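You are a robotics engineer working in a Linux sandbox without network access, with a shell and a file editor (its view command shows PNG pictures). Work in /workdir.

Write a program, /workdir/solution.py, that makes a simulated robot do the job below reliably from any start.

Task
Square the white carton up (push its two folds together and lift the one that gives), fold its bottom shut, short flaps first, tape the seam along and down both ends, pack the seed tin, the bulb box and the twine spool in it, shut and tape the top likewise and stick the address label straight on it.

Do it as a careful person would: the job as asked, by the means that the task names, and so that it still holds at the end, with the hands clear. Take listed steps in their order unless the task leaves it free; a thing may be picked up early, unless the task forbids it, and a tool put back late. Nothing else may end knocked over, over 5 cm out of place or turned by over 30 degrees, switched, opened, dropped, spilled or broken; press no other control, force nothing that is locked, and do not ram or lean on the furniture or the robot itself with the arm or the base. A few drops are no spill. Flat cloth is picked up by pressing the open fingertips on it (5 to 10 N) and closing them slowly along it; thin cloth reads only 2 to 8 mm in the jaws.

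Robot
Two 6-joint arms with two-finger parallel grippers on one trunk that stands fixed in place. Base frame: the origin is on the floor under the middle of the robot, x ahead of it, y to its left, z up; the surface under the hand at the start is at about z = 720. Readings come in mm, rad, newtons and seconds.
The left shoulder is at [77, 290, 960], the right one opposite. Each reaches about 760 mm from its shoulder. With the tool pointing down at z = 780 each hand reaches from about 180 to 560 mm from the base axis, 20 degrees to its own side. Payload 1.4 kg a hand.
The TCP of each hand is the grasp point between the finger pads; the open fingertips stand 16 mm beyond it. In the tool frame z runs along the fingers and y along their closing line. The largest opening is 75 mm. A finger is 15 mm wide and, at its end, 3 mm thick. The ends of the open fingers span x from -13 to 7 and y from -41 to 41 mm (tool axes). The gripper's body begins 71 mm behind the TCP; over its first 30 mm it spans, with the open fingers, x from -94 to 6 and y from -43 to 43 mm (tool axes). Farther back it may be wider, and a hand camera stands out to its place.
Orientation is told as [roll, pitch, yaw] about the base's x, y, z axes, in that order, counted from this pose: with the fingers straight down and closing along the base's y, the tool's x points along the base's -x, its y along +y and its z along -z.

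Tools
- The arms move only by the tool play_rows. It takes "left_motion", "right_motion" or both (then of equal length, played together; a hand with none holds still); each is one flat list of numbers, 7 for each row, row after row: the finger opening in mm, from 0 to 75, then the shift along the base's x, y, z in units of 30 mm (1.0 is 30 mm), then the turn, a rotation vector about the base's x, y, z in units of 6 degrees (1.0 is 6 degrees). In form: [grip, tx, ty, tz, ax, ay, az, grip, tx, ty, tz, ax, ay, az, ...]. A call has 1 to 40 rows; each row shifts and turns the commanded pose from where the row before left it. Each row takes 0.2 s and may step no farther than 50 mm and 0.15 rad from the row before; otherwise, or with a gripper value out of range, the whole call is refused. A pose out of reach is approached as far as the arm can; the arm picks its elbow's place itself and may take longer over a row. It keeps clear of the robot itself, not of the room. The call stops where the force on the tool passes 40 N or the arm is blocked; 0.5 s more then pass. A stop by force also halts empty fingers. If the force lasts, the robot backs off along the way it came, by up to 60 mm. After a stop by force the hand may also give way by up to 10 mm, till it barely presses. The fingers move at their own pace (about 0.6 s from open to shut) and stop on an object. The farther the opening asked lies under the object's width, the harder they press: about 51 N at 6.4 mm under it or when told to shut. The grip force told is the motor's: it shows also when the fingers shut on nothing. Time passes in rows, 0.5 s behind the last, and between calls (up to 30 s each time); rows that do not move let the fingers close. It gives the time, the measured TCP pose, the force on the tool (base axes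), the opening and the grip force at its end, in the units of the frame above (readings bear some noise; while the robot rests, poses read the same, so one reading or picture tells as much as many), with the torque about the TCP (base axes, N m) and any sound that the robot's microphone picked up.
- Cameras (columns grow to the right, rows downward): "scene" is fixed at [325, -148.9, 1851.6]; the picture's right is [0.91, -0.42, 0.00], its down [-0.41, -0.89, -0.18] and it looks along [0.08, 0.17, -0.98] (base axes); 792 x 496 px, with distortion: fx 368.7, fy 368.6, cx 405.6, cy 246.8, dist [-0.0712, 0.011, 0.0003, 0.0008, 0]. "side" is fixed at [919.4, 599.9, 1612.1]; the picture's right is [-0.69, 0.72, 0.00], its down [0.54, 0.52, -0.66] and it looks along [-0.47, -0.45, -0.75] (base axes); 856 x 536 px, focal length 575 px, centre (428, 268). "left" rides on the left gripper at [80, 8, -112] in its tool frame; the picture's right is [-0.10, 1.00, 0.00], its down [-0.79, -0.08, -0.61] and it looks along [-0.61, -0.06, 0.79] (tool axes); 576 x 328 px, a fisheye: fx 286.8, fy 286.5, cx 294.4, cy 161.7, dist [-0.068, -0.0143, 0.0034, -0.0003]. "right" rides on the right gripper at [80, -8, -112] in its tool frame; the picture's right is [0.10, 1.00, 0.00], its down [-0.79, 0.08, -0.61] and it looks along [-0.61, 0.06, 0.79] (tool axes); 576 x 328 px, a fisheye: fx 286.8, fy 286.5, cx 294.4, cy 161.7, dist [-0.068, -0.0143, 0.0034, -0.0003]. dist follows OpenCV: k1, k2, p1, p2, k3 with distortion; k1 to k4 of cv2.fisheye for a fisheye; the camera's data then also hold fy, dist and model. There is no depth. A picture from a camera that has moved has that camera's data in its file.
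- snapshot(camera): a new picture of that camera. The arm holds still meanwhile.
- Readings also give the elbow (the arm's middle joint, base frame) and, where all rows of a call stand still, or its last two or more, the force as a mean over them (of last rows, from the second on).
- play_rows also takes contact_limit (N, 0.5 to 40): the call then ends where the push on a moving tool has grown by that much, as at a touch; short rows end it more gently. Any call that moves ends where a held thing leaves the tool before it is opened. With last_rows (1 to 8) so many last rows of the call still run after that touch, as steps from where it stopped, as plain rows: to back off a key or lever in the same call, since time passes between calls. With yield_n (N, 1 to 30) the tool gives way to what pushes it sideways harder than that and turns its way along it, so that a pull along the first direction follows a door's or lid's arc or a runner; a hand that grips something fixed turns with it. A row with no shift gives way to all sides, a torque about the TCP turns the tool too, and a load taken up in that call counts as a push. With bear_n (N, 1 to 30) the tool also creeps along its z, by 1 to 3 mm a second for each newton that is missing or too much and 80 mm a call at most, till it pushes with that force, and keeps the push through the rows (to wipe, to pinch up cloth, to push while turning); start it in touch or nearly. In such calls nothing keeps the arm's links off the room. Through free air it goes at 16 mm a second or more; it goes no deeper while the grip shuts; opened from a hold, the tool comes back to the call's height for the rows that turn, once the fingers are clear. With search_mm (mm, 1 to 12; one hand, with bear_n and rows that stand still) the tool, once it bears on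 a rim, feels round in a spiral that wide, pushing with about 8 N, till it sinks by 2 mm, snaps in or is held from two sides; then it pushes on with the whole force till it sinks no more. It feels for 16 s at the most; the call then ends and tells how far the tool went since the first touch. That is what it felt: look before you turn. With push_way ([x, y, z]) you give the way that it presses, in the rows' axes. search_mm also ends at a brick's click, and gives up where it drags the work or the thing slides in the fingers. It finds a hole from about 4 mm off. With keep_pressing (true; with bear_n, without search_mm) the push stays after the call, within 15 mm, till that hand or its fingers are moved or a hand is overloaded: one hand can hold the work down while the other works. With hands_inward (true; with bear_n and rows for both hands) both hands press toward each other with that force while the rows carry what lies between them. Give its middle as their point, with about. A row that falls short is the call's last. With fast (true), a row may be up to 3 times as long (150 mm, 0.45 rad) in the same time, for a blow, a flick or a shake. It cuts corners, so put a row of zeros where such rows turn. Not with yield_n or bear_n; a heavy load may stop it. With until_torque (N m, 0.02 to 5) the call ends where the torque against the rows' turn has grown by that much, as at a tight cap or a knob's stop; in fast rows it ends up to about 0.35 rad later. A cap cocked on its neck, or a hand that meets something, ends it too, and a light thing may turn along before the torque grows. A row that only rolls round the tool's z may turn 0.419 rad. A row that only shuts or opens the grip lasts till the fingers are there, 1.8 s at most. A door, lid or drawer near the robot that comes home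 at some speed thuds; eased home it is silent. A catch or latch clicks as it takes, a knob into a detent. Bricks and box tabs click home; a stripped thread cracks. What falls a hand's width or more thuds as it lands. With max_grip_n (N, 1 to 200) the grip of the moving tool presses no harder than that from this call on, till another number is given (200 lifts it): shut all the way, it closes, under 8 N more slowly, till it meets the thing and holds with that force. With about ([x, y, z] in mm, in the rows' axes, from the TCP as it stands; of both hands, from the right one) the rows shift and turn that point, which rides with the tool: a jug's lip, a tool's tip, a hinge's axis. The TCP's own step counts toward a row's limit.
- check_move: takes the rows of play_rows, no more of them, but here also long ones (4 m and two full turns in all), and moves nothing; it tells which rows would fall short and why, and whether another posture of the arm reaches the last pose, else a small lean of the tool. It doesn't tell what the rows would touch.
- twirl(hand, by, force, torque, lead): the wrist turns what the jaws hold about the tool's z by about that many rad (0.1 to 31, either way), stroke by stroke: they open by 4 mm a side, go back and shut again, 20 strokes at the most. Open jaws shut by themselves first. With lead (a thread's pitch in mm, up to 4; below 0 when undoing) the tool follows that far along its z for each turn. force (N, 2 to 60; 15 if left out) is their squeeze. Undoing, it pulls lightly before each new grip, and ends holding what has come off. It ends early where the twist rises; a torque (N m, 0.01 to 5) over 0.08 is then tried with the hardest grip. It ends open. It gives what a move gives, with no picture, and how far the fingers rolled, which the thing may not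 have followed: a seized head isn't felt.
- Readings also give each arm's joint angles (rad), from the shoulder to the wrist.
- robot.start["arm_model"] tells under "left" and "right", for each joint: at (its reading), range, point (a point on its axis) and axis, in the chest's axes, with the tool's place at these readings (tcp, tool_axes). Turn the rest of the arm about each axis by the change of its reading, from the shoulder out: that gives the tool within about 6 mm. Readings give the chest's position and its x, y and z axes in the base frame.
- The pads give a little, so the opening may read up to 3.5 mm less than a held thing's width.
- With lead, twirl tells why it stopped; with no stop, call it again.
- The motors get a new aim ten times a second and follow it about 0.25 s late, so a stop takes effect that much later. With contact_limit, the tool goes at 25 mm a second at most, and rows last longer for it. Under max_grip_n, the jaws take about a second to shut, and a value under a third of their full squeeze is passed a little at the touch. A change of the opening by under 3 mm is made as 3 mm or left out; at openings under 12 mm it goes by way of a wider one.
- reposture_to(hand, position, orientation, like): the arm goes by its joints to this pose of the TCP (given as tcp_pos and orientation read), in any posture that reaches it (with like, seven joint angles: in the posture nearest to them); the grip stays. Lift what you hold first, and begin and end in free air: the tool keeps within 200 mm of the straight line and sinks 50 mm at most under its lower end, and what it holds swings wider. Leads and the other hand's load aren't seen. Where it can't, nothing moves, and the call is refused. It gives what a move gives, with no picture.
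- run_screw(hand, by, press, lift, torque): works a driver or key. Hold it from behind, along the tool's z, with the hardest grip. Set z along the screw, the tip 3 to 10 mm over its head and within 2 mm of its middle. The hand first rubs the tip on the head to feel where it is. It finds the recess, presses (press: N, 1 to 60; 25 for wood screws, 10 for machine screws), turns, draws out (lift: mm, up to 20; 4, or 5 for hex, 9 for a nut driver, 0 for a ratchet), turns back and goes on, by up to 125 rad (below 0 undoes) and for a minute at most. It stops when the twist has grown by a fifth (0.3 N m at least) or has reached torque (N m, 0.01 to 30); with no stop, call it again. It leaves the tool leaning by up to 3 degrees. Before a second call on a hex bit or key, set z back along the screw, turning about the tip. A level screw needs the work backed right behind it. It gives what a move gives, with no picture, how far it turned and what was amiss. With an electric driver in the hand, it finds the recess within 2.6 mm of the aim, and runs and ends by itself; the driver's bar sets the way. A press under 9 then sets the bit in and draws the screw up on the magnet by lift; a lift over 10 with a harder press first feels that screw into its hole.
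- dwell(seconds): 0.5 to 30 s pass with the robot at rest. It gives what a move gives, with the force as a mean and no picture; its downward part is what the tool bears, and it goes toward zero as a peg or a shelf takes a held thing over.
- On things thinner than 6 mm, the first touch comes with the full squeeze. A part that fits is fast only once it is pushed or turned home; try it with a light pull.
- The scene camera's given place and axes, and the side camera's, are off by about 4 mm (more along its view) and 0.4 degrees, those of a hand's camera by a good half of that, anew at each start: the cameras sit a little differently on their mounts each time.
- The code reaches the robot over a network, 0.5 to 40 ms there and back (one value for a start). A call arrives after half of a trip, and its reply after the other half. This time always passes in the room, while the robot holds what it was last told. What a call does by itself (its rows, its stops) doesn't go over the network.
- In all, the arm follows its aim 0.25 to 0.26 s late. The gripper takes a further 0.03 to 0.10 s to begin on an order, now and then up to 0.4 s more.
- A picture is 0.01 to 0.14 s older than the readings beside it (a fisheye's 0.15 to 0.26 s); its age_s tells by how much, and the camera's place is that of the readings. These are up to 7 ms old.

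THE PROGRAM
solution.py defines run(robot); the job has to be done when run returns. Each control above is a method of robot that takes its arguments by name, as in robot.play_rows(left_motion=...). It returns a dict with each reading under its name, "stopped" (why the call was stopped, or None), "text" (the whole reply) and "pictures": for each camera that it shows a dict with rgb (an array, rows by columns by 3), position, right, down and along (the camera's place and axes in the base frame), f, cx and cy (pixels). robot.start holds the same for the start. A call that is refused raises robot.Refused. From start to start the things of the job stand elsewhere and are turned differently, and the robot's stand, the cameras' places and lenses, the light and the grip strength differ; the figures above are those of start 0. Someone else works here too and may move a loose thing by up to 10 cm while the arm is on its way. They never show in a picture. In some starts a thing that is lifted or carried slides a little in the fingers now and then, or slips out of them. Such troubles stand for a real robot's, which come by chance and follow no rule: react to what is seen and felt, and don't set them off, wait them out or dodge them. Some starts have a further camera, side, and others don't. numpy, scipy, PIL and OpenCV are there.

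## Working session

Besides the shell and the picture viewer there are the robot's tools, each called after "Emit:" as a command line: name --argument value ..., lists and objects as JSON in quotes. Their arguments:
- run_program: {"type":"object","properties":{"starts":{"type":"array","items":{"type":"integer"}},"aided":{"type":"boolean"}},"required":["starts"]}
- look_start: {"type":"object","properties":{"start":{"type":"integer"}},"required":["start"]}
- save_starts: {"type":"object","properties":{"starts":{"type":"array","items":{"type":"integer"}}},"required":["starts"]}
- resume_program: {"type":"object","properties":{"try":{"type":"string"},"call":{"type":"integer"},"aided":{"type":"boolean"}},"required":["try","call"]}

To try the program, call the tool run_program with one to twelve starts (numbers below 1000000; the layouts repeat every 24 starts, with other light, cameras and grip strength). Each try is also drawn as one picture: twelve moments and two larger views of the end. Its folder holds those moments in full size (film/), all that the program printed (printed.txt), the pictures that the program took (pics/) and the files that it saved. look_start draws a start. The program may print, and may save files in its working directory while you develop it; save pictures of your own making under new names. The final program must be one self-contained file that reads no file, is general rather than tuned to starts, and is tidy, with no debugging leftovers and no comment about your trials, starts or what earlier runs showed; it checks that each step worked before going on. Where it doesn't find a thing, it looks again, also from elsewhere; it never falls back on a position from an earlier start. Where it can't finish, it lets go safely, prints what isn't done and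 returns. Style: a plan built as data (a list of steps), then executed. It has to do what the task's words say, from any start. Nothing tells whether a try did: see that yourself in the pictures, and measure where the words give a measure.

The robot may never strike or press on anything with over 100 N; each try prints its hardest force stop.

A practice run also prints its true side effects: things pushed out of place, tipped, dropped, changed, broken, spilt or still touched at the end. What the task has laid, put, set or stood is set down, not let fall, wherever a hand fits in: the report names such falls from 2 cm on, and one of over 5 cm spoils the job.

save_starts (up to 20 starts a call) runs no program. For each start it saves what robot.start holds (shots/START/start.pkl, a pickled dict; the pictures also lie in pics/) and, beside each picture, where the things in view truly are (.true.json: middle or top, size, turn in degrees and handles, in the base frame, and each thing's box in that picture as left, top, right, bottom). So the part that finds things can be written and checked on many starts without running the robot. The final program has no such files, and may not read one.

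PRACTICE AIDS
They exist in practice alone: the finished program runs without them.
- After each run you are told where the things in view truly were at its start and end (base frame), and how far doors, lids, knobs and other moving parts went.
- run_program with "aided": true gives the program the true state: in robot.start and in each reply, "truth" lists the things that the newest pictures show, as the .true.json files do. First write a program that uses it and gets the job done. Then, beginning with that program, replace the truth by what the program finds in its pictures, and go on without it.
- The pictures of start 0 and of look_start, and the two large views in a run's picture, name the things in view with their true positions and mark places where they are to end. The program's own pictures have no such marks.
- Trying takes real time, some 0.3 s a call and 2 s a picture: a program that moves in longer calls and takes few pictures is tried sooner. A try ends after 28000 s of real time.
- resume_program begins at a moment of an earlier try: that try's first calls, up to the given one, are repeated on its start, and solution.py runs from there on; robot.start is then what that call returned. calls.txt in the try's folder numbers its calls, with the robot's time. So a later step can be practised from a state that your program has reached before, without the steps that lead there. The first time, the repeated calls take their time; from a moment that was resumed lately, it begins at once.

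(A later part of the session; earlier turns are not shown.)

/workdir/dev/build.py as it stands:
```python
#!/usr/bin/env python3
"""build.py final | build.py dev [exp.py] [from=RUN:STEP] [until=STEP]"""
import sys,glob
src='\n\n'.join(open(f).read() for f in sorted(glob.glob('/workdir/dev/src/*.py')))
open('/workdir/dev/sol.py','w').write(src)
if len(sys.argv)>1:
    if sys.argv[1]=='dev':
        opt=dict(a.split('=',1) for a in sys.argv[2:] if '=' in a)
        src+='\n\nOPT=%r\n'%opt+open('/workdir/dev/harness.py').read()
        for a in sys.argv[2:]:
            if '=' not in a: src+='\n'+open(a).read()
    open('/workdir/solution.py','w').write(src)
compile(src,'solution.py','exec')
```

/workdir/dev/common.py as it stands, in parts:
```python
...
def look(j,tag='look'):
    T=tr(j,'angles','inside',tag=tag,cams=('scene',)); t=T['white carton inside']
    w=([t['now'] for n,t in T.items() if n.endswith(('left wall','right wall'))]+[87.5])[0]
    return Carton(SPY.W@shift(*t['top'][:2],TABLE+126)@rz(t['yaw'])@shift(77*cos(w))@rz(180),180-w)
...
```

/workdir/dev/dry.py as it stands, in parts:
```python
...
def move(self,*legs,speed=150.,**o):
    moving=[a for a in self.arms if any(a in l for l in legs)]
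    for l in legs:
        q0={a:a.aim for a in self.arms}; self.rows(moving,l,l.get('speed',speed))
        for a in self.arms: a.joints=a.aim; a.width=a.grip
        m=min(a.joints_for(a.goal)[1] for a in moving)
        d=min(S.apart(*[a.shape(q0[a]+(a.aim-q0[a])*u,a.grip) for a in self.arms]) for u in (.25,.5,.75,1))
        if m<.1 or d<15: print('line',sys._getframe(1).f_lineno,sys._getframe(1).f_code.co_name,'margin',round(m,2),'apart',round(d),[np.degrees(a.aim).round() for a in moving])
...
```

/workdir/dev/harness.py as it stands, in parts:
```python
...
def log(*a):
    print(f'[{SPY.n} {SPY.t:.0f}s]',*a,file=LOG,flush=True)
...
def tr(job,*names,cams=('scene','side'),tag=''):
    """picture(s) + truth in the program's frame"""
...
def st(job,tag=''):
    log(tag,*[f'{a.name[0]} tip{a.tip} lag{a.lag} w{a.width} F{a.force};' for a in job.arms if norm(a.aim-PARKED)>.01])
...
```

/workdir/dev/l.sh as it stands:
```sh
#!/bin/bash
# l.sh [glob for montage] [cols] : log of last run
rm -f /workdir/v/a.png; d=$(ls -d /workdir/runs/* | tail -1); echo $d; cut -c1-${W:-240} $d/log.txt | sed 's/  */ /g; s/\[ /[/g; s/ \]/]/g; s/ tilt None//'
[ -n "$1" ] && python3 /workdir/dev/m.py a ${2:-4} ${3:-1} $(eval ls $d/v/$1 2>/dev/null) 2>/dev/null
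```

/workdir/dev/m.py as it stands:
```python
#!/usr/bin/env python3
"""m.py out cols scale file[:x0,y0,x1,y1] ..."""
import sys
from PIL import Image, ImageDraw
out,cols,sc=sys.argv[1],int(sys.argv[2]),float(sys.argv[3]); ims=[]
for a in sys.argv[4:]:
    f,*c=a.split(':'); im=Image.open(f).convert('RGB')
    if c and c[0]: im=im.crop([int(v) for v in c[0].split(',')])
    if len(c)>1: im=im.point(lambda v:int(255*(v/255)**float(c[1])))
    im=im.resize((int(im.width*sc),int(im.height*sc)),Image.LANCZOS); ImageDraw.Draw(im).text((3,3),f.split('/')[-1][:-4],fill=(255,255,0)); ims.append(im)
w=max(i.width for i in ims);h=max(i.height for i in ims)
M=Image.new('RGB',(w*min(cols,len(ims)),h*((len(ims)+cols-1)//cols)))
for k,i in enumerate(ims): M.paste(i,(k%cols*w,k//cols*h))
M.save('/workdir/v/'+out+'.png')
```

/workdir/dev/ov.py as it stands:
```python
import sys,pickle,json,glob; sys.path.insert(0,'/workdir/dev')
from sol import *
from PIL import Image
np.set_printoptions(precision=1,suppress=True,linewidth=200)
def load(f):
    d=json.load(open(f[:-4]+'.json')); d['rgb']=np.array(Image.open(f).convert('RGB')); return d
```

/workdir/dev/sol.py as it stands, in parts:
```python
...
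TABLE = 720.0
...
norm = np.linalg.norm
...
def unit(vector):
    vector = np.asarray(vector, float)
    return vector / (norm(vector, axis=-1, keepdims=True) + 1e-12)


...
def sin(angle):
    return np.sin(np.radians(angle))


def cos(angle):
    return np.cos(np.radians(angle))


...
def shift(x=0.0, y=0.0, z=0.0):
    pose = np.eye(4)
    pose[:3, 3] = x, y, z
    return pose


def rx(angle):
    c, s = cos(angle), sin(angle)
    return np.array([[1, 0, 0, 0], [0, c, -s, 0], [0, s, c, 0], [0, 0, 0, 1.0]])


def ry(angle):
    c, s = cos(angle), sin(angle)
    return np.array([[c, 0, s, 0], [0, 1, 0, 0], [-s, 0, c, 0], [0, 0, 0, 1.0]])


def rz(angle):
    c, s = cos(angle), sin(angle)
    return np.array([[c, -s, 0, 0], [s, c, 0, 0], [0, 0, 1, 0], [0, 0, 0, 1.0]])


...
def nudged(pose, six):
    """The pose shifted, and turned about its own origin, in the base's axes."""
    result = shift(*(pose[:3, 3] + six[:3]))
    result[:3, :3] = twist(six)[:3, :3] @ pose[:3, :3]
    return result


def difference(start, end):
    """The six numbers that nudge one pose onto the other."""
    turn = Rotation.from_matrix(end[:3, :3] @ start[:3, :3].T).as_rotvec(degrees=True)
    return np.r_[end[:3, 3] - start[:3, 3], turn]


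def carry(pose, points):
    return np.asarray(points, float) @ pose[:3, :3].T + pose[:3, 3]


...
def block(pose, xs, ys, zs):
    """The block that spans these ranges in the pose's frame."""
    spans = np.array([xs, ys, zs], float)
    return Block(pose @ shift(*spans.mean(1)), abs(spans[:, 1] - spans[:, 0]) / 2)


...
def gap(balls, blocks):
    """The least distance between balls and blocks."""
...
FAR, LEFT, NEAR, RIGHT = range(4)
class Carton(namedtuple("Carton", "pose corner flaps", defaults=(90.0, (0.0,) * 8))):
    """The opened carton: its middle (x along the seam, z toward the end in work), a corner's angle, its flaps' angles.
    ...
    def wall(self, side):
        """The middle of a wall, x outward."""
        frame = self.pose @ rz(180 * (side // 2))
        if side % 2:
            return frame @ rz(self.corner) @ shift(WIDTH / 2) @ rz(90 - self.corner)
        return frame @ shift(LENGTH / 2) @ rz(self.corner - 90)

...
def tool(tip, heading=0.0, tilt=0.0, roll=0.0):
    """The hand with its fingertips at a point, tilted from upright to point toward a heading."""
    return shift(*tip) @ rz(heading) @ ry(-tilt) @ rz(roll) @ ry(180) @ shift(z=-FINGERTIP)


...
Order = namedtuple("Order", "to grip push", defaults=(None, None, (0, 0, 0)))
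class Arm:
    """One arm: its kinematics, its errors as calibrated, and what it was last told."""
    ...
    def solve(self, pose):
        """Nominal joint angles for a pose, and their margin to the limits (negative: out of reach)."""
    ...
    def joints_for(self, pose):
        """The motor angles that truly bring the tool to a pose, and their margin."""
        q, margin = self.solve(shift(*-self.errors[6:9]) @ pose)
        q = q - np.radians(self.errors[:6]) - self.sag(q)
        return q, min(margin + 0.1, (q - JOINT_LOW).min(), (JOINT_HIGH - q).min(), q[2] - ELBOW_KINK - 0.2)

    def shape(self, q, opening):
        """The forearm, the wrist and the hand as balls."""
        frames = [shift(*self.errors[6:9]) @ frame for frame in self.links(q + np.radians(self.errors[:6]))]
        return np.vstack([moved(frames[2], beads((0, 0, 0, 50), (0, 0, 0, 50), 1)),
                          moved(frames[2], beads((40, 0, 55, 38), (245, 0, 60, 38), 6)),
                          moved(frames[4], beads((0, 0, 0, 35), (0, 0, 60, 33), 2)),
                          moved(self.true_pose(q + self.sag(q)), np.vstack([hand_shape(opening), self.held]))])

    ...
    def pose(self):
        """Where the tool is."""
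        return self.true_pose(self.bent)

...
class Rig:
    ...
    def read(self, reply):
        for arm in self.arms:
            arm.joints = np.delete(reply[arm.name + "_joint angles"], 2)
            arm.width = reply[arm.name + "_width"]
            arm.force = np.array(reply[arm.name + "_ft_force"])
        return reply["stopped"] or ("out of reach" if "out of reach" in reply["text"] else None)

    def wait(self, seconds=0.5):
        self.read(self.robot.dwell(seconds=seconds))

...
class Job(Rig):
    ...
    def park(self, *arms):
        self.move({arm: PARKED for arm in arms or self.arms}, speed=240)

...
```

Emit:
resume_program --try "068_start9" --call 242 --aided true

```text
start 9: the program ran to its end; ended at 497 s after 38 calls; force stops 0; side effects: none; picture: runs/069_start9/film.png
truly, at the start (base frame, mm): white carton middle [463.0, 48.0, 722.0], turned -80.0 degrees; seed tin middle [467.0, -377.0, 734.0], turned -94.0 degrees; white carton inside top [419.0, 40.0, 798.0], turned -80.0 degrees; bulb box middle [556.0, -482.0, 740.0], turned -179.0 degrees; twine spool middle [499.0, 547.0, 740.0], turned 79.0 degrees; address label middle [635.0, -251.0, 795.0], turned -99.0 degrees; red tape gun middle [598.0, 292.0, 749.0], turned 7.0 degrees
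truly, at the end (base frame, mm): white carton middle [445.0, 64.0, 846.0], turned -129.0 degrees; seed tin middle [467.0, -377.0, 734.0], turned -94.0 degrees; white carton inside top [505.0, 16.0, 891.0], turned -129.0 degrees; bulb box middle [556.0, -482.0, 740.0], turned -179.0 degrees; twine spool middle [499.0, 547.0, 740.0], turned 79.0 degrees; address label middle [635.0, -251.0, 795.0], turned -99.0 degrees
truly, parts that move: white carton right bottom flap turns from 90 (shut) to 0 (open) degrees: 90 at the start, 90 to 90 on the way, 90 at the end; white carton right wall turns from 90 (shut) to 0 (open) degrees: 89.9 at the start, 89.9 to 89.9 on the way, 89.9 at the end; white carton front bottom flap turns from 90 (shut) to 0 (open) degrees: 90.3 at the start, 90.3 to 90.3 on the way, 90.3 at the end; white carton back bottom flap turns from 90 (shut) to 0 (open) degrees: 90.3 at the start, 90.3 to 90.3 on the way, 90.3 at the end; white carton back wall turns from 90 (shut) to 0 (open) degrees: 90.1 at the start, 90.1 to 90.1 on the way, 90.1 at the end; white carton right top flap turns from 90 (shut) to 0 (open) degrees: 0 at the start, 0 to 0 on the way, 0 at the end; white carton left bottom flap turns from 90 (shut) to 0 (open) degrees: 90 at the start, 90 to 90 on the way, 90 at the end; white carton front top flap turns from 90 (shut) to 0 (open) degrees: 1 at the start, -0 to 1 on the way, 0.4 at the end
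```

```bash
cd /workdir; dev/l.sh '*{over_side,end_side,end_scene,look_scene}.png' 4 0.8 | grep -v ' tip\[\|margin\|TEXT' | tr '\n' ';'
```

```text
/workdir/runs/069_start9;[242 426s] == step 14 second;[248 438s] #0 first | inside [506.8 17.2 891.] yaw -133.0 ;[248 438s] (-120, -45, 75, 0, 5) at [-116.8 2.9 -50.9] 76.4 t-m [-7.3 -3.9 10.6];[249 440s] (-120, 0, 75, 0, 5) at [-115.9 1.8 -6.3] 76.4;[255 447s] #1 over | inside [506.8 17.2 891.] yaw -133.0 ;[255 447s] (-86, 12, 50, 5, 0) at [-85.9 -2.8 13.2] 50.5 t-m [-0.6 -2.6 12.7];[256 450s] (-50, 12, 45, 5, 0) at [-54.7 -2. 12.8] 44.8;[257 453s] (60, 12, 45, 5, 0) at [54.5 -2.4 12.] 44.6;[258 456s] (104, 12, 25, 5, 0) at [101.1 -3.3 10.7] 25.7;[262 462s] (120, -6, 20, 0, -5) at [115.7 0. -5.3] 19.0;[263 463s] (120, -30, 20, 0, -5) at [113.9 0.8 -21.3] 18.6;[264 464s] (120, -55, 20, 0, -5) at [113.8 0.9 -44.2] 18.5;[265 466s] (120, -52, 35, 0, -4) at [114.5 4.9 -54.] 32.9;[266 468s] (120, -52, 48, 0, -4) at [114.8 4.6 -54.2] 46.0;[267 470s] (120, -52, 60, 0, -4) at [120.3 3.2 -52.6] 57.9;[271 474s] #2 up | inside [498.8 17.2 891.] yaw -129.0 ;[271 474s] (160, 80, 55, 0, 0) at [165. -7.5 86.4] 57.0 t-m [-2.2 -0.8 14.7];[275 481s] #3 end bb=90.3 bw=90.1 fb=90.3 lb=90 rb=90;[275 481s] == step 15 away;[280 497s] #4 look | inside [498.8 17.2 891.] yaw -129.0 ;[280 497s] == end 16;
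```

View /workdir/v/a.png

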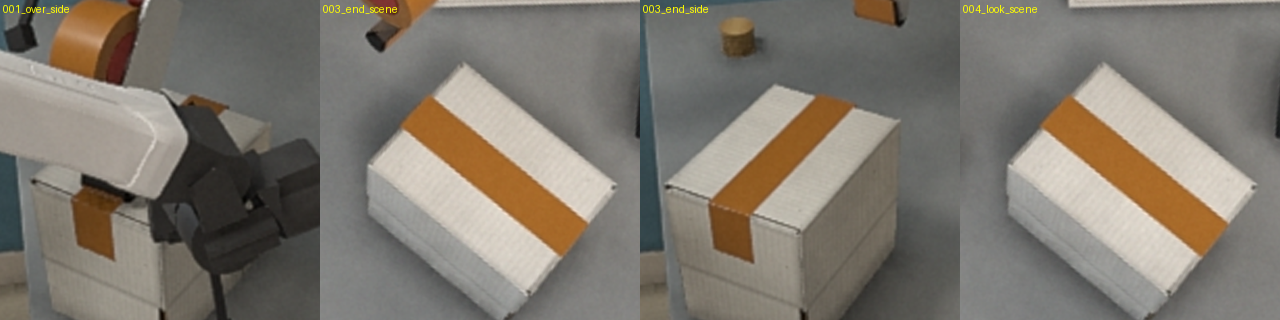

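```bash
cd /workdir
cat > dev/s8.py <<'E'
from ov import *
import itertools
L,R=Arm('left',1),Arm('right',-1)
BODY=[block(np.eye(4),(-100,153),(-400,400),(800,955)),block(np.eye(4),(250,1200),(-900,900),(0,TABLE))]
def sq(C,spin,lean,z=10): return C.wall(FAR)@shift(1.5,0,z)@rx(spin)@tool((0,0,0),180,90-lean)
US=range(0,181,15); LE=np.arange(-60,61,5)
for cx,way,spin in itertools.product((470,),(1,-1),range(-180,180,30)):
    tab=[];Q=[]
    for u in US:
        h=max(126*cos(u),-53*cos(u))+78*sin(u)+(15 if 0<u<180 else 0)
        C=Carton(shift(cx,0,TABLE+h)@ry(way*u)@rz(90),90,(90,)*4+(0,)*4); row=[];qs=[]
        for le in LE:
            q,k=L.solve(sq(C,spin,le)); row.append(min(k,gap(L.shape(q,75),BODY)/50) if k>0 else k); qs.append(q)
        tab.append(row);Q.append(qs)
    tab=np.array(tab);Q=np.array(Q); sc=tab[0]; paths=[[i] for i in range(len(LE))]
    for n in range(1,len(tab)):
        ok=abs(Q[n][:,None]-Q[n-1][None]).max(2)<.6
        M=np.where(ok,sc[None]-1e-3*abs(np.subtract.outer(LE,LE))/5,-9); b=M.argmax(1); sc=np.minimum(M.max(1),tab[n]); paths=[paths[b[i]]+[i] for i in range(len(LE))]
    if sc.max()>-.1: print(cx,way,spin,sc.max().round(2),LE[paths[sc.argmax()]],tab.max(1).round(1))
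E
cd dev; python3 s8.py
```

```text
470 1 -120 -0.1 [0 0 0 0 0 0 0 0 0 0 0 0 0] [ 0.  -0.  -0.   0.2  0.6  0.7  0.8  0.9  0.8  0.5  0.3  0.1 -0. ]
470 1 -90 -0.07 [0 0 0 0 0 0 0 0 0 0 0 0 0] [-0.1  0.2  0.6  0.7  0.8  0.9  0.8  0.5  0.2  0.  -0.  -0.  -0. ]
470 1 -60 -0.03 [  0   0   0   0   0   0   0   0   0   0 -15 -40 -60] [ 0.5  0.7  0.9  0.9  0.7  0.5  0.3  0.  -0.  -0.   0.1  0.1 -0. ]
470 1 -30 -0.02 [  0   0   0   0   0   0   0   0 -15 -25 -40 -40 -40] [ 0.9  0.9  0.7  0.4  0.2  0.  -0.  -0.   0.1  0.3  0.5  0.4  0.3]
470 1 0 -0.02 [  0   0   0   0   0   0 -15 -35 -35 -35 -35 -35 -35] [ 0.8  0.4  0.2  0.  -0.  -0.   0.1  0.3  0.5  0.4  0.4  0.4  0.4]
470 1 30 -0.02 [  0   0   0  -5 -25 -40 -40 -40 -40 -40 -40 -40 -40] [ 0.2  0.  -0.   0.   0.2  0.3  0.5  0.4  0.4  0.4  0.4  0.4  0.2]
470 1 60 -0.02 [  0  -5 -20 -20 -20 -20 -20 -20 -20 -20 -20 -20 -10] [-0.   0.   0.2  0.4  0.5  0.4  0.4  0.4  0.4  0.4  0.4  0.  -0. ]
470 -1 -180 -0.01 [-30 -30 -30 -30 -30 -20  -5   0   0   0   0   0   0] [ 0.4  0.4  0.4  0.4  0.5  0.3  0.1 -0.  -0.   0.1  0.3  0.6  0.7]
470 -1 -150 -0.01 [-20 -20 -20 -20 -20 -20 -20 -15  -5   0   0   0   0] [ 0.3  0.4  0.4  0.4  0.4  0.4  0.5  0.2  0.1 -0.  -0.   0.1  0.2]
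470 -1 -120 -0.01 [ -5 -10 -10 -10 -10 -10 -10 -10 -10 -10  -5   0   0] [ 0.   0.1  0.3  0.4  0.4  0.4  0.4  0.4  0.5  0.2  0.1 -0.  -0. ]
470 -1 150 -0.09 [-30 -30 -30 -25 -10   0   0   0   0   0   0   0   0] [ 0.4  0.4  0.5  0.3  0.1 -0.  -0.   0.1  0.3  0.6  0.8  0.9  0.3]
```

```bash
cd /workdir; cat > dev/e20.py <<'E'
FOCUS=[480,0,850]; FOCUS_R=230
def spin(j):
    L,R=j.arms; C=look(j); D=C.seam; G=shift(470,0,D[2,3])@rz(90)
    def hands(u,z,f=0):
        P=nudged(D,difference(D,G)*u); Q=nudged(D,difference(D,G)*(u+.01))
        return {a:Order(tool(carry(P,[a.side*85,a.side*40,z]),-a.side*40,35),0,-f*Z+(.2*f*unit(carry(Q,[a.side*85,a.side*40,z])-carry(P,[a.side*85,a.side*40,z])) if u>0 else 0)) for a in j.arms}
    j.move({a:Order(a.joints_for(o.to)[0],0) for a,o in hands(0,50).items()},hands(0,15),{**hands(0,1,4),'speed':20})
    j.move(*[hands(u,1,4) for u in (.02,.25,.5,.75,1)],speed=40); st(j); j.move(hands(1,40)); j.park(); look(j)
def flip(j):
    L,R=j.arms; C=look(j); P0=C.pose
    def both(P,gap=0,f=0,z=10):
        K=Carton(P); return {a:Order(K.wall(i)@shift(1.5+gap,0,z)@rx(-45*a.side)@tool((0,0,0),180,90),75,-f*K.wall(i)[:3,0]) for a,i in ((L,FAR),(R,NEAR))}
    j.move({a:Order(a.joints_for(shift(z=60)@o.to)[0],75) for a,o in both(P0,40).items()},both(P0,25),{**both(P0,0),'speed':30},{**both(P0,0,12),'rows':4}); st(j)
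    for a in j.arms: a.load=(.85,16*Z)
    for u in (0,10,20,40,65,90,115,140,160):
        h=max(126*cos(u),-53*cos(u))+78*sin(u)+20
        P=shift(*P0[:2,3],TABLE+max(h,130))@ry(u)@rz(90); j.move(both(P,0,12),speed=50); log(u,L.lag,R.lag,'want',carry(P,[0,76.5,0])); tr(j,'white carton',cams=('side',),tag=f'u{u}')
        if norm(L.tip-R.tip)<195: return
STEPS=[('x',None)]*16+[('spin',spin),('flip',flip)]
E
python3 dev/build.py dev dev/common.py dev/e20.py from=069_start9:16; python3 dev/dry.py 'IT=iter([(499,17,51),(470,0,90),(470,0,90)]);look=lambda *a,**k: (lambda x,y,h:Carton(shift(x,y,TABLE+126)@rz(h)))(*next(IT))'
```

```text
line 794 flip margin -0.84 apart 296 [array([ -4.,  63.,  73., 136.,   4., 136.]), array([ -6.,  58.,  81., 128.,   4., 137.])]
EXC
['[280 497s] EXC [\'File "/workdir/solution.py", line 398, in follow\', \'path = np.array([self.aim] + self.leg(self.aim, self.aim if order.to is None else order.to, count))\', \'File "/workdir/solution.py", line 386, in leg\', \'raise Failed(f"the {self.name} hand cannot reach {target[:3, 3].round()}")\', \'solution.Failed: the left hand cannot reach [470. 149. 856.]\']\n']
```

Emit:
resume_program --try "069_start9" --call 280 --aided true

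```text
start 9: the program ran to its end; ended at 513 s after 7 calls; force stops 0; side effects: none; picture: runs/070_start9/film.png
truly, at the start (base frame, mm): white carton middle [463.0, 48.0, 722.0], turned -80.0 degrees; seed tin middle [467.0, -377.0, 734.0], turned -94.0 degrees; white carton inside top [419.0, 40.0, 798.0], turned -80.0 degrees; bulb box middle [556.0, -482.0, 740.0], turned -179.0 degrees; twine spool middle [499.0, 547.0, 740.0], turned 79.0 degrees; address label middle [635.0, -251.0, 795.0], turned -99.0 degrees; red tape gun middle [598.0, 292.0, 749.0], turned 7.0 degrees
truly, at the end (base frame, mm): white carton middle [403.0, 19.0, 846.0], turned -96.0 degrees; seed tin middle [467.0, -377.0, 734.0], turned -94.0 degrees; white carton inside top [480.0, 11.0, 891.0], turned -96.0 degrees; bulb box middle [556.0, -482.0, 740.0], turned -179.0 degrees; twine spool middle [499.0, 547.0, 740.0], turned 79.0 degrees; address label middle [635.0, -251.0, 795.0], turned -99.0 degrees
truly, parts that move: white carton right bottom flap turns from 90 (shut) to 0 (open) degrees: 90 at the start, 90 to 90 on the way, 90 at the end; white carton right wall turns from 90 (shut) to 0 (open) degrees: 89.9 at the start, 89.9 to 89.9 on the way, 89.9 at the end; white carton front bottom flap turns from 90 (shut) to 0 (open) degrees: 90.3 at the start, 90.3 to 90.3 on the way, 90.3 at the end; white carton back bottom flap turns from 90 (shut) to 0 (open) degrees: 90.3 at the start, 90.3 to 90.3 on the way, 90.3 at the end; white carton back wall turns from 90 (shut) to 0 (open) degrees: 90.1 at the start, 90.1 to 90.1 on the way, 90.1 at the end; white carton right top flap turns from 90 (shut) to 0 (open) degrees: 0 at the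 start, 0 to 0 on the way, 0 at the end; white carton left bottom flap turns from 90 (shut) to 0 (open) degrees: 90 at the start, 90 to 90 on the way, 90 at the end; white carton front top flap turns from 90 (shut) to 0 (open) degrees: 0.8 at the start, -2.2 to 0.9 on the way, 0.9 at the end
EXC
```

```bash
cd /workdir; dev/l.sh '*.png' 6 0.55
```

```text
/workdir/runs/070_start9
[280 497s] == step 16 spin
[281 497s] #0 look | inside [498.8 17.2 891.] yaw -129.0 
[283 507s] l tip[437.6 89.5 901.6] lag[-7.6 -4.6 -4.1] w0.0 F[6.1 0. 2.7]; r tip[502.7 -84.8 897.7] lag[7.1 -0.3 -0.3] w0.0 F[-8. -2.8 4.4];
[286 513s] #1 look | inside [473.8 12.2 891.] yaw -96.0 
[286 513s] == step 17 flip
[287 513s] #2 look | inside [473.8 12.2 891.] yaw -96.0 
[287 513s] EXC ['File "solution.py", line 398, in follow', 'path = np.array([self.aim] + self.leg(self.aim, self.aim if order.to is None else order.to, count))', 'File "solution.py", line 386, in leg', 'raise Failed(f"the {self.name} hand c
```

View /workdir/v/a.png

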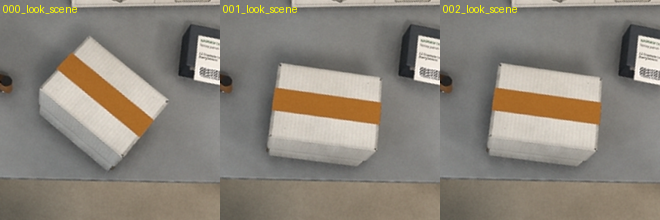

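```bash
cd /workdir
cat > dev/e21.py <<'E'
FOCUS=[480,0,850]; FOCUS_R=230
def flip(j):
    L,R=j.arms; C=look(j)
    def both(gap=0,f=0,dz=0):
        return {a:Order(shift(z=dz)@C.pose@tool((a.side*(108+gap),15,-35),-90-a.side*80,58),0,-f*a.side*C.pose[:3,0]) for a in j.arms}
    j.move({a:Order(a.joints_for(o.to)[0],0) for a,o in both(50,0,60).items()},both(20),{**both(0),'speed':30},{**both(0,12),'rows':4}); st(j)
    for a in j.arms: a.load=(.85,16*Z)
    for dz in (8,16,24,32,40,50,50,25,10,-2):
        j.move(both(0,12,dz),speed=20); log(dz,L.lag,R.lag); tr(j,'white carton',cams=('side',),tag=f'u{dz}')
        if norm(L.tip-R.tip)<195: return
    for a in j.arms: a.load=(0,16*Z)
    j.move({**both(0,0,-2),'rows':3},both(40,0,20)); j.park(); tr(j,'white carton','angles')
STEPS=[('x',None)]*17+[('flip',flip)]
E
python3 dev/build.py dev dev/common.py dev/e21.py from=070_start9:17; python3 dev/dry.py 'look=lambda *a,**k: Carton(shift(474,12,TABLE+126)@rz(84))'
```

```text
[]
```

Emit:
resume_program --try "070_start9" --call 286 --aided true

```text
start 9: the program ran to its end; ended at 544 s after 27 calls; force stops 0; side effects: none; picture: runs/071_start9/film.png
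truly, at the start (base frame, mm): white carton middle [463.0, 48.0, 722.0], turned -80.0 degrees; seed tin middle [467.0, -377.0, 734.0], turned -94.0 degrees; white carton inside top [419.0, 40.0, 798.0], turned -80.0 degrees; bulb box middle [556.0, -482.0, 740.0], turned -179.0 degrees; twine spool middle [499.0, 547.0, 740.0], turned 79.0 degrees; address label middle [635.0, -251.0, 795.0], turned -99.0 degrees; red tape gun middle [598.0, 292.0, 749.0], turned 7.0 degrees
truly, at the end (base frame, mm): white carton middle [406.0, 17.0, 846.0], turned -97.0 degrees; seed tin middle [467.0, -377.0, 734.0], turned -94.0 degrees; white carton inside top [482.0, 7.0, 891.0], turned -97.0 degrees; bulb box middle [556.0, -482.0, 740.0], turned -179.0 degrees; twine spool middle [499.0, 547.0, 740.0], turned 79.0 degrees; address label middle [635.0, -251.0, 795.0], turned -99.0 degrees
truly, parts that move: white carton right bottom flap turns from 90 (shut) to 0 (open) degrees: 90 at the start, 89.9 to 90 on the way, 89.9 at the end; white carton left bottom flap turns from 90 (shut) to 0 (open) degrees: 90 at the start, 89.9 to 90 on the way, 89.9 at the end; white carton right wall turns from 90 (shut) to 0 (open) degrees: 89.9 at the start, 89.9 to 89.9 on the way, 89.9 at the end; white carton front bottom flap turns from 90 (shut) to 0 (open) degrees: 90.3 at the start, 90.2 to 90.3 on the way, 90.2 at the end; white carton back bottom flap turns from 90 (shut) to 0 (open) degrees: 90.3 at the start, 90.2 to 90.3 on the way, 90.2 at the end; white carton back wall turns from 90 (shut) to 0 (open) degrees: 90.1 at the start, 90.1 to 90.2 on the way, 90.1 at the end; white carton right top flap turns from 90 (shut) to 0 (open) degrees: 0 at the start, 0 to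 0 on the way, 0 at the end; white carton front top flap turns from 90 (shut) to 0 (open) degrees: -2.2 at the start, -2.2 to 0.9 on the way, 0.9 at the end
```

```bash
cd /workdir; dev/l.sh '*side.png' 6 0.55
```

```text
/workdir/runs/071_start9
[286 513s] == step 17 flip
[287 513s] #0 look | inside [473.8 12.2 891.] yaw -96.0 
[289 523s] l tip[472.2 119.9 812.3] lag[-2.2 -2.1 -1.3] w0.0 F[6.8 13.9 -3.1]; r tip[449.9 -96.1 812.3] lag[-2.8 -0.9 -1.4] w0.0 F[-6.8 -13.2 1.8];
[290 524s] 8 [-4.5 -1.8 -3.1] [-1. -0.6 1.4]
[291 524s] #1 u8 | white carton [397.8 17.3 846.] yaw -96.0 tilt 90 [796.0, 897.0]
[292 525s] 16 [-5.9 -1.6 -3.3] [-0.6 -0.6 1.9]
[293 525s] #2 u16 | white carton [397.8 18.3 846.] yaw -97.0 tilt 90 [796.0, 897.0]
[294 527s] 24 [-5.5 -1.6 -2.9] [0. -0.4 1.4]
[295 527s] #3 u24 | white carton [398.8 18.3 846.] yaw -97.0 tilt 90 [796.0, 897.0]
[296 528s] 32 [-6.2 -1.6 -3.] [0.5 -0.3 1.5]
[297 528s] #4 u32 | white carton [398.8 18.3 846.] yaw -97.0 tilt 90 [796.0, 897.0]
[298 529s] 40 [-5.9 -0.7 -2.9] [0.7 -0.3 1.9]
[299 529s] #5 u40 | white carton [398.8 18.3 846.] yaw -97.0 tilt 90 [796.0, 897.0]
[300 531s] 50 [-5.8 -0.7 -3.6] [0.8 -0.3 1.3]
[301 531s] #6 u50 | white carton [399.8 18.3 847.] yaw -97.0 tilt 90 [796.0, 897.0]
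[302 532s] 50 [-6.5 -1.5 -4.3] [0.8 -0.3 1.3]
[303 532s] #7 u50 | white carton [399.8 18.3 847.] yaw -97.0 tilt 90 [796.0, 897.0]
[304 534s] 25 [-5.6 -1.2 -3.8] [-0.2 -0.5 -0.3]
[305 534s] #8 u25 | white carton [399.8 19.3 846.] yaw -97.0 tilt 90 [796.0, 897.0]
[306 535s] 10 [-5.5 -1.2 -4.] [-1.3 -0.7 -2.]
[307 535s] #9 u10 | white carton [399.8 19.3 846.] yaw -97.0 tilt 90 [796.0, 897.0]
[308 537s] -2 [-5.4 -1.2 -4.3] [-1.3 -0.4 -2.6]
[309 537s] #10 u-2 | white carton [399.8 19.3 846.] yaw -97.0 tilt 90 [796.0, 897.0]
[313 544s] #11 | white carton [399.8 18.3 846.] yaw -97.0 tilt 90 [796.0, 897.0]
[313 544s] == end 18
```

View /workdir/v/a.png

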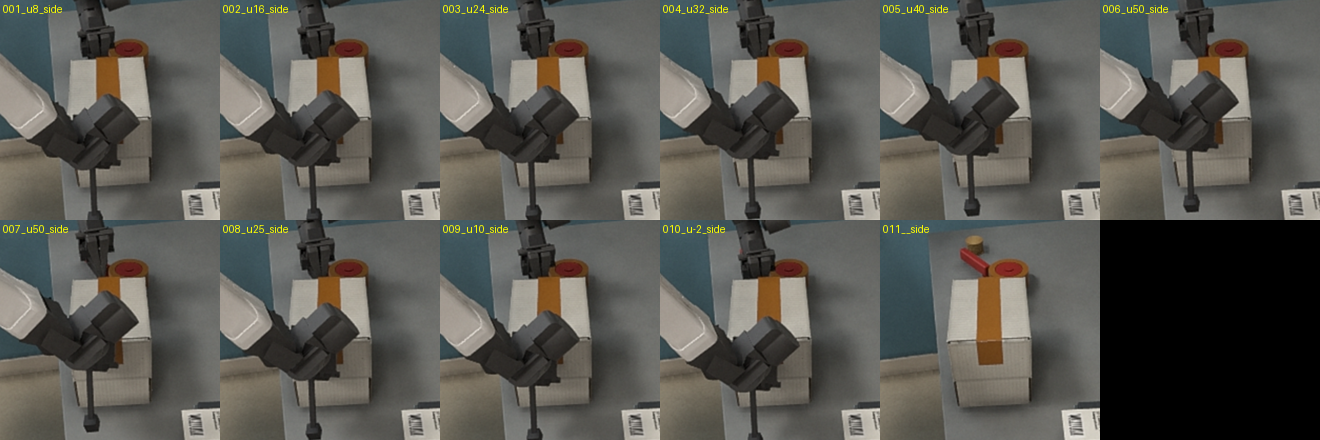

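```bash
cd /workdir; cat > dev/e22.py <<'E'
FOCUS=[480,0,850]; FOCUS_R=230
def fr(j):
    L,R=j.arms
    for spin,lean,w in ((135,-35,0),(135,-20,0),(135,-35,60),(-45,15,0),(-45,15,60),(-45,35,60)):
        C=look(j)
        def both(gap=0,f=0,dz=0):
            return {a:Order(shift(z=dz)@C.wall(i)@shift(1.5+gap,0,25)@rx(spin*a.side)@tool((0,0,0),180,90-lean),w,-f*C.wall(i)[:3,0]) for a,i in ((L,FAR),(R,NEAR))}
        j.move({a:Order(a.joints_for(o.to)[0],w) for a,o in both(25,0,20).items()},{**both(0),'speed':30},{**both(0,10),'rows':4})
        for a in j.arms: a.load=(.85,16*Z)
        j.move(both(0,10,20),speed=20); j.wait(2); log(spin,lean,w,L.lag,R.lag); tr(j,'white carton',cams=('side',),tag=f'u{lean}')
        for a in j.arms: a.load=(0,16*Z)
        j.move({**both(0,10),'speed':20},{**both(0),'rows':3},both(25,0,20))
        if (spin,w)==(135,60): j.park()
STEPS=[('x',None)]*17+[('fr',fr)]
E
python3 dev/build.py dev dev/common.py dev/e22.py from=070_start9:17; python3 dev/dry.py 'look=lambda *a,**k: Carton(shift(474,12,TABLE+126)@rz(84))'
```

```text
line 789 fr margin -0.05 apart 264 [array([  -2.,   36.,  104.,   28.,   10., -121.]), array([  3.,  21., 140., -45.,  20., -72.])]
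line 793 fr margin -0.05 apart 227 [array([  -2.,   36.,  104.,   28.,   10., -121.]), array([  3.,  21., 140., -45.,  20., -72.])]
line 789 fr margin -0.05 apart 264 [array([  -2.,   36.,  104.,   28.,   10., -121.]), array([  3.,  21., 140., -45.,  20., -72.])]
line 793 fr margin -0.05 apart 227 [array([  -2.,   36.,  104.,   28.,   10., -121.]), array([  3.,  21., 140., -45.,  20., -72.])]
[]
```

Emit:
resume_program --try "070_start9" --call 286 --aided true

```text
start 9: the program ran to its end; ended at 556 s after 20 calls; force stops 0; side effects: none; picture: runs/072_start9/film.png
truly, at the start (base frame, mm): white carton middle [463.0, 48.0, 722.0], turned -80.0 degrees; seed tin middle [467.0, -377.0, 734.0], turned -94.0 degrees; white carton inside top [419.0, 40.0, 798.0], turned -80.0 degrees; bulb box middle [556.0, -482.0, 740.0], turned -179.0 degrees; twine spool middle [499.0, 547.0, 740.0], turned 79.0 degrees; address label middle [635.0, -251.0, 795.0], turned -99.0 degrees; red tape gun middle [598.0, 292.0, 749.0], turned 7.0 degrees
truly, at the end (base frame, mm): white carton middle [417.0, 60.0, 846.0], turned -98.0 degrees; seed tin middle [467.0, -377.0, 734.0], turned -94.0 degrees; white carton inside top [493.0, 48.0, 891.0], turned -98.0 degrees; bulb box middle [556.0, -482.0, 740.0], turned -179.0 degrees; twine spool middle [499.0, 547.0, 740.0], turned 79.0 degrees; address label middle [635.0, -251.0, 795.0], turned -99.0 degrees
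truly, parts that move: white carton right wall turns from 90 (shut) to 0 (open) degrees: 89.9 at the start, 89.9 to 89.9 on the way, 89.9 at the end; white carton left wall turns from 90 (shut) to 0 (open) degrees: 89.9 at the start, 89.9 to 89.9 on the way, 89.9 at the end; white carton left bottom flap turns from 90 (shut) to 0 (open) degrees: 90 at the start, 89.9 to 90 on the way, 89.9 at the end; white carton right bottom flap turns from 90 (shut) to 0 (open) degrees: 90 at the start, 89.9 to 90 on the way, 89.9 at the end; white carton right top flap turns from 90 (shut) to 0 (open) degrees: 0 at the start, 0 to 0 on the way, 0 at the end; white carton front bottom flap turns from 90 (shut) to 0 (open) degrees: 90.2 at the start, 90.2 to 90.2 on the way, 90.2 at the end; white carton back bottom flap turns from 90 (shut) to 0 (open) degrees: 90.3 at the start, 90.2 to 90.3 on the way, 90.2 at the end; white carton back wall turns from 90 (shut) to 0 (open) degrees: 90.1 at the start, 90.1 to 90.2 on the way, 90.1 at the end
EXC
```

```bash
cd /workdir; dev/l.sh '*side.png' 6 0.55
```

```text
/workdir/runs/072_start9
[286 513s] == step 17 fr
[287 513s] #0 look | inside [473.8 12.2 891.] yaw -96.0 
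[290 524s] 135 -35 0 [10.3 24.1 -16.2] [10.9 -20.7 -10.]
[291 524s] #1 u-35 | white carton [395.9 32.3 846.] yaw -100.0 tilt 90 [796.0, 897.0]
[293 527s] #2 look bb=90.3 bt=1.3 bw=90.1 fb=90.2 lb=90 rb=90 rw=89.9 | inside [479.9 53.2 907.] yaw -100.0 
[296 536s] 135 -20 0 [2.3 -1.1 2.9] [1.7 0.2 4.8]
[297 536s] #3 u-20 | white carton [406.9 64.3 864.] yaw -97.0 tilt 91 [808.0, 920.0]
[299 540s] #4 look bb=90.2 bt=1.2 bw=90.1 fb=90.2 ft=0.8 lb=89.9 lw=89.9 rb=89.9 rw=89.9 | inside [485.9 51.2 891.] yaw -98.0 
[302 548s] 135 -35 60 [-3.6 -1.9 -3.1] [-0.3 0.8 1.]
[303 548s] #5 u-35 | white carton [410.9 61.3 846.] yaw -98.0 tilt 90 [796.0, 897.0]
[306 556s] #6 look | inside [486.9 49.2 891.] yaw -98.0 
[306 556s] EXC ['File "solution.py", line 398, in follow', 'path = np.array([self.aim] + self.leg(self.aim, self.aim if order.to is None else order.to, count))', 'File "solution.py", line 386, in leg', 'raise Failed(f"the {self.name} hand c
```

```bash
cd /workdir
python3 - <<'E'
p='/workdir/dev/e21.py'; s=open(p).read()
s=s.replace("return {a:Order(shift(z=dz)@C.pose@tool((a.side*(108+gap),15,-35),-90-a.side*80,58),0,-f*a.side*C.pose[:3,0]) for a in j.arms}",
"return {a:Order(shift(z=dz)@C.wall(i)@shift(1.5+gap,15*a.side,-35)@rx(-30*a.side)@tool((0,0,0),180,70-gap/2),0,-f*C.wall(i)[:3,0]) for a,i in ((L,FAR),(R,NEAR))}")
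open(p,'w').write(s)
E
python3 dev/build.py dev dev/common.py dev/e21.py from=070_start9:17; python3 dev/dry.py 'look=lambda *a,**k: Carton(shift(474,12,TABLE+126)@rz(84))'
```

```text
[]
```

Emit:
resume_program --try "070_start9" --call 286 --aided true

```text
start 9: the program ran to its end; ended at 546 s after 27 calls; force stops 0; side effects: none; picture: runs/073_start9/film.png
truly, at the start (base frame, mm): white carton middle [463.0, 48.0, 722.0], turned -80.0 degrees; seed tin middle [467.0, -377.0, 734.0], turned -94.0 degrees; white carton inside top [419.0, 40.0, 798.0], turned -80.0 degrees; bulb box middle [556.0, -482.0, 740.0], turned -179.0 degrees; twine spool middle [499.0, 547.0, 740.0], turned 79.0 degrees; address label middle [635.0, -251.0, 795.0], turned -99.0 degrees; red tape gun middle [598.0, 292.0, 749.0], turned 7.0 degrees
truly, at the end (base frame, mm): white carton middle [408.0, 20.0, 846.0], turned -99.0 degrees; seed tin middle [467.0, -377.0, 734.0], turned -94.0 degrees; white carton inside top [484.0, 8.0, 891.0], turned -99.0 degrees; bulb box middle [556.0, -482.0, 740.0], turned -179.0 degrees; twine spool middle [499.0, 547.0, 740.0], turned 79.0 degrees; address label middle [635.0, -251.0, 795.0], turned -99.0 degrees
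truly, parts that move: white carton left wall turns from 90 (shut) to 0 (open) degrees: 89.9 at the start, 89.9 to 89.9 on the way, 89.9 at the end; white carton right wall turns from 90 (shut) to 0 (open) degrees: 89.9 at the start, 89.9 to 89.9 on the way, 89.9 at the end; white carton right top flap turns from 90 (shut) to 0 (open) degrees: 0 at the start, 0 to 0 on the way, 0 at the end; white carton left bottom flap turns from 90 (shut) to 0 (open) degrees: 90 at the start, 89.9 to 90 on the way, 89.9 at the end; white carton right bottom flap turns from 90 (shut) to 0 (open) degrees: 90 at the start, 89.9 to 90 on the way, 89.9 at the end; white carton front bottom flap turns from 90 (shut) to 0 (open) degrees: 90.3 at the start, 90.2 to 90.3 on the way, 90.2 at the end; white carton front top flap turns from 90 (shut) to 0 (open) degrees: 0.9 at the start, 0.6 to 0.9 on the way, 0.6 at the end; white carton back bottom flap turns from 90 (shut) to 0 (open) degrees: 90.3 at the start, 90.2 to 90.3 on the way, 90.2 at the end
```

```bash
cd /workdir; dev/l.sh '*side.png' 6 0.55
```

```text
/workdir/runs/073_start9
[286 513s] == step 17 flip
[287 513s] #0 look | inside [473.8 12.2 891.] yaw -96.0 
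[289 524s] l tip[474.2 115.6 811.2] lag[-4.3 1.7 -0.2] w0.0 F[-1.9 10.8 0.8]; r tip[444.5 -95.2 809.8] lag[2.6 -2.4 1.1] w0.0 F[-5. -11.8 2.3];
[290 525s] 8 [-6.8 2.8 -6.3] [5.4 -2.9 6.]
[291 525s] #1 u8 | white carton [400.8 17.3 851.] yaw -99.0 tilt 91 [799.0, 904.0]
[292 526s] 16 [-9.1 3.8 -9.5] [8.2 -3.2 8.1]
[293 526s] #2 u16 | white carton [400.8 18.3 861.] yaw -100.0 tilt 92 [806.0, 916.0]
[294 528s] 24 [-10.2 4.6 -12.5] [9.9 -3.6 6.6]
[295 528s] #3 u24 | white carton [400.8 17.3 866.] yaw -101.0 tilt 92 [804.0, 927.0]
[296 529s] 32 [-10.3 3.8 -13.2] [9.7 -3.6 7.8]
[297 529s] #4 u32 | white carton [400.8 16.3 869.] yaw -101.0 tilt 92 [804.0, 934.0]
[298 530s] 40 [-9.5 3.9 -13.4] [10.1 -3. 7.3]
[299 530s] #5 u40 | white carton [399.8 16.3 878.] yaw -101.0 tilt 92 [813.0, 942.0]
[300 532s] 50 [-9.3 4. -12.5] [11.8 -2.8 7.9]
[301 532s] #6 u50 | white carton [398.8 16.3 889.] yaw -101.0 tilt 92 [824.0, 953.0]
[302 533s] 50 [-7.7 3.9 -11.7] [12.5 -2.7 8.6]
[303 533s] #7 u50 | white carton [398.8 16.3 889.] yaw -101.0 tilt 93 [825.0, 953.0]
[304 535s] 25 [-7.9 3. -10.7] [10.9 -2.9 5.]
[305 535s] #8 u25 | white carton [399.8 17.3 866.] yaw -100.0 tilt 93 [804.0, 928.0]
[306 536s] 10 [-10.1 1. -12.3] [6.9 -5.4 -4.1]
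[307 536s] #9 u10 | white carton [401.8 20.3 853.] yaw -100.0 tilt 90 [796.0, 911.0]
[308 538s] -2 [-9.9 -2.2 -9.9] [5.6 -9. -16.4]
[309 538s] #10 u-2 | white carton [402.8 24.3 846.] yaw -100.0 tilt 90 [796.0, 897.0]
[313 546s] #11 | white carton [401.8 21.3 846.] yaw -99.0 tilt 90 [796.0, 897.0]
[313 546s] == end 18
```

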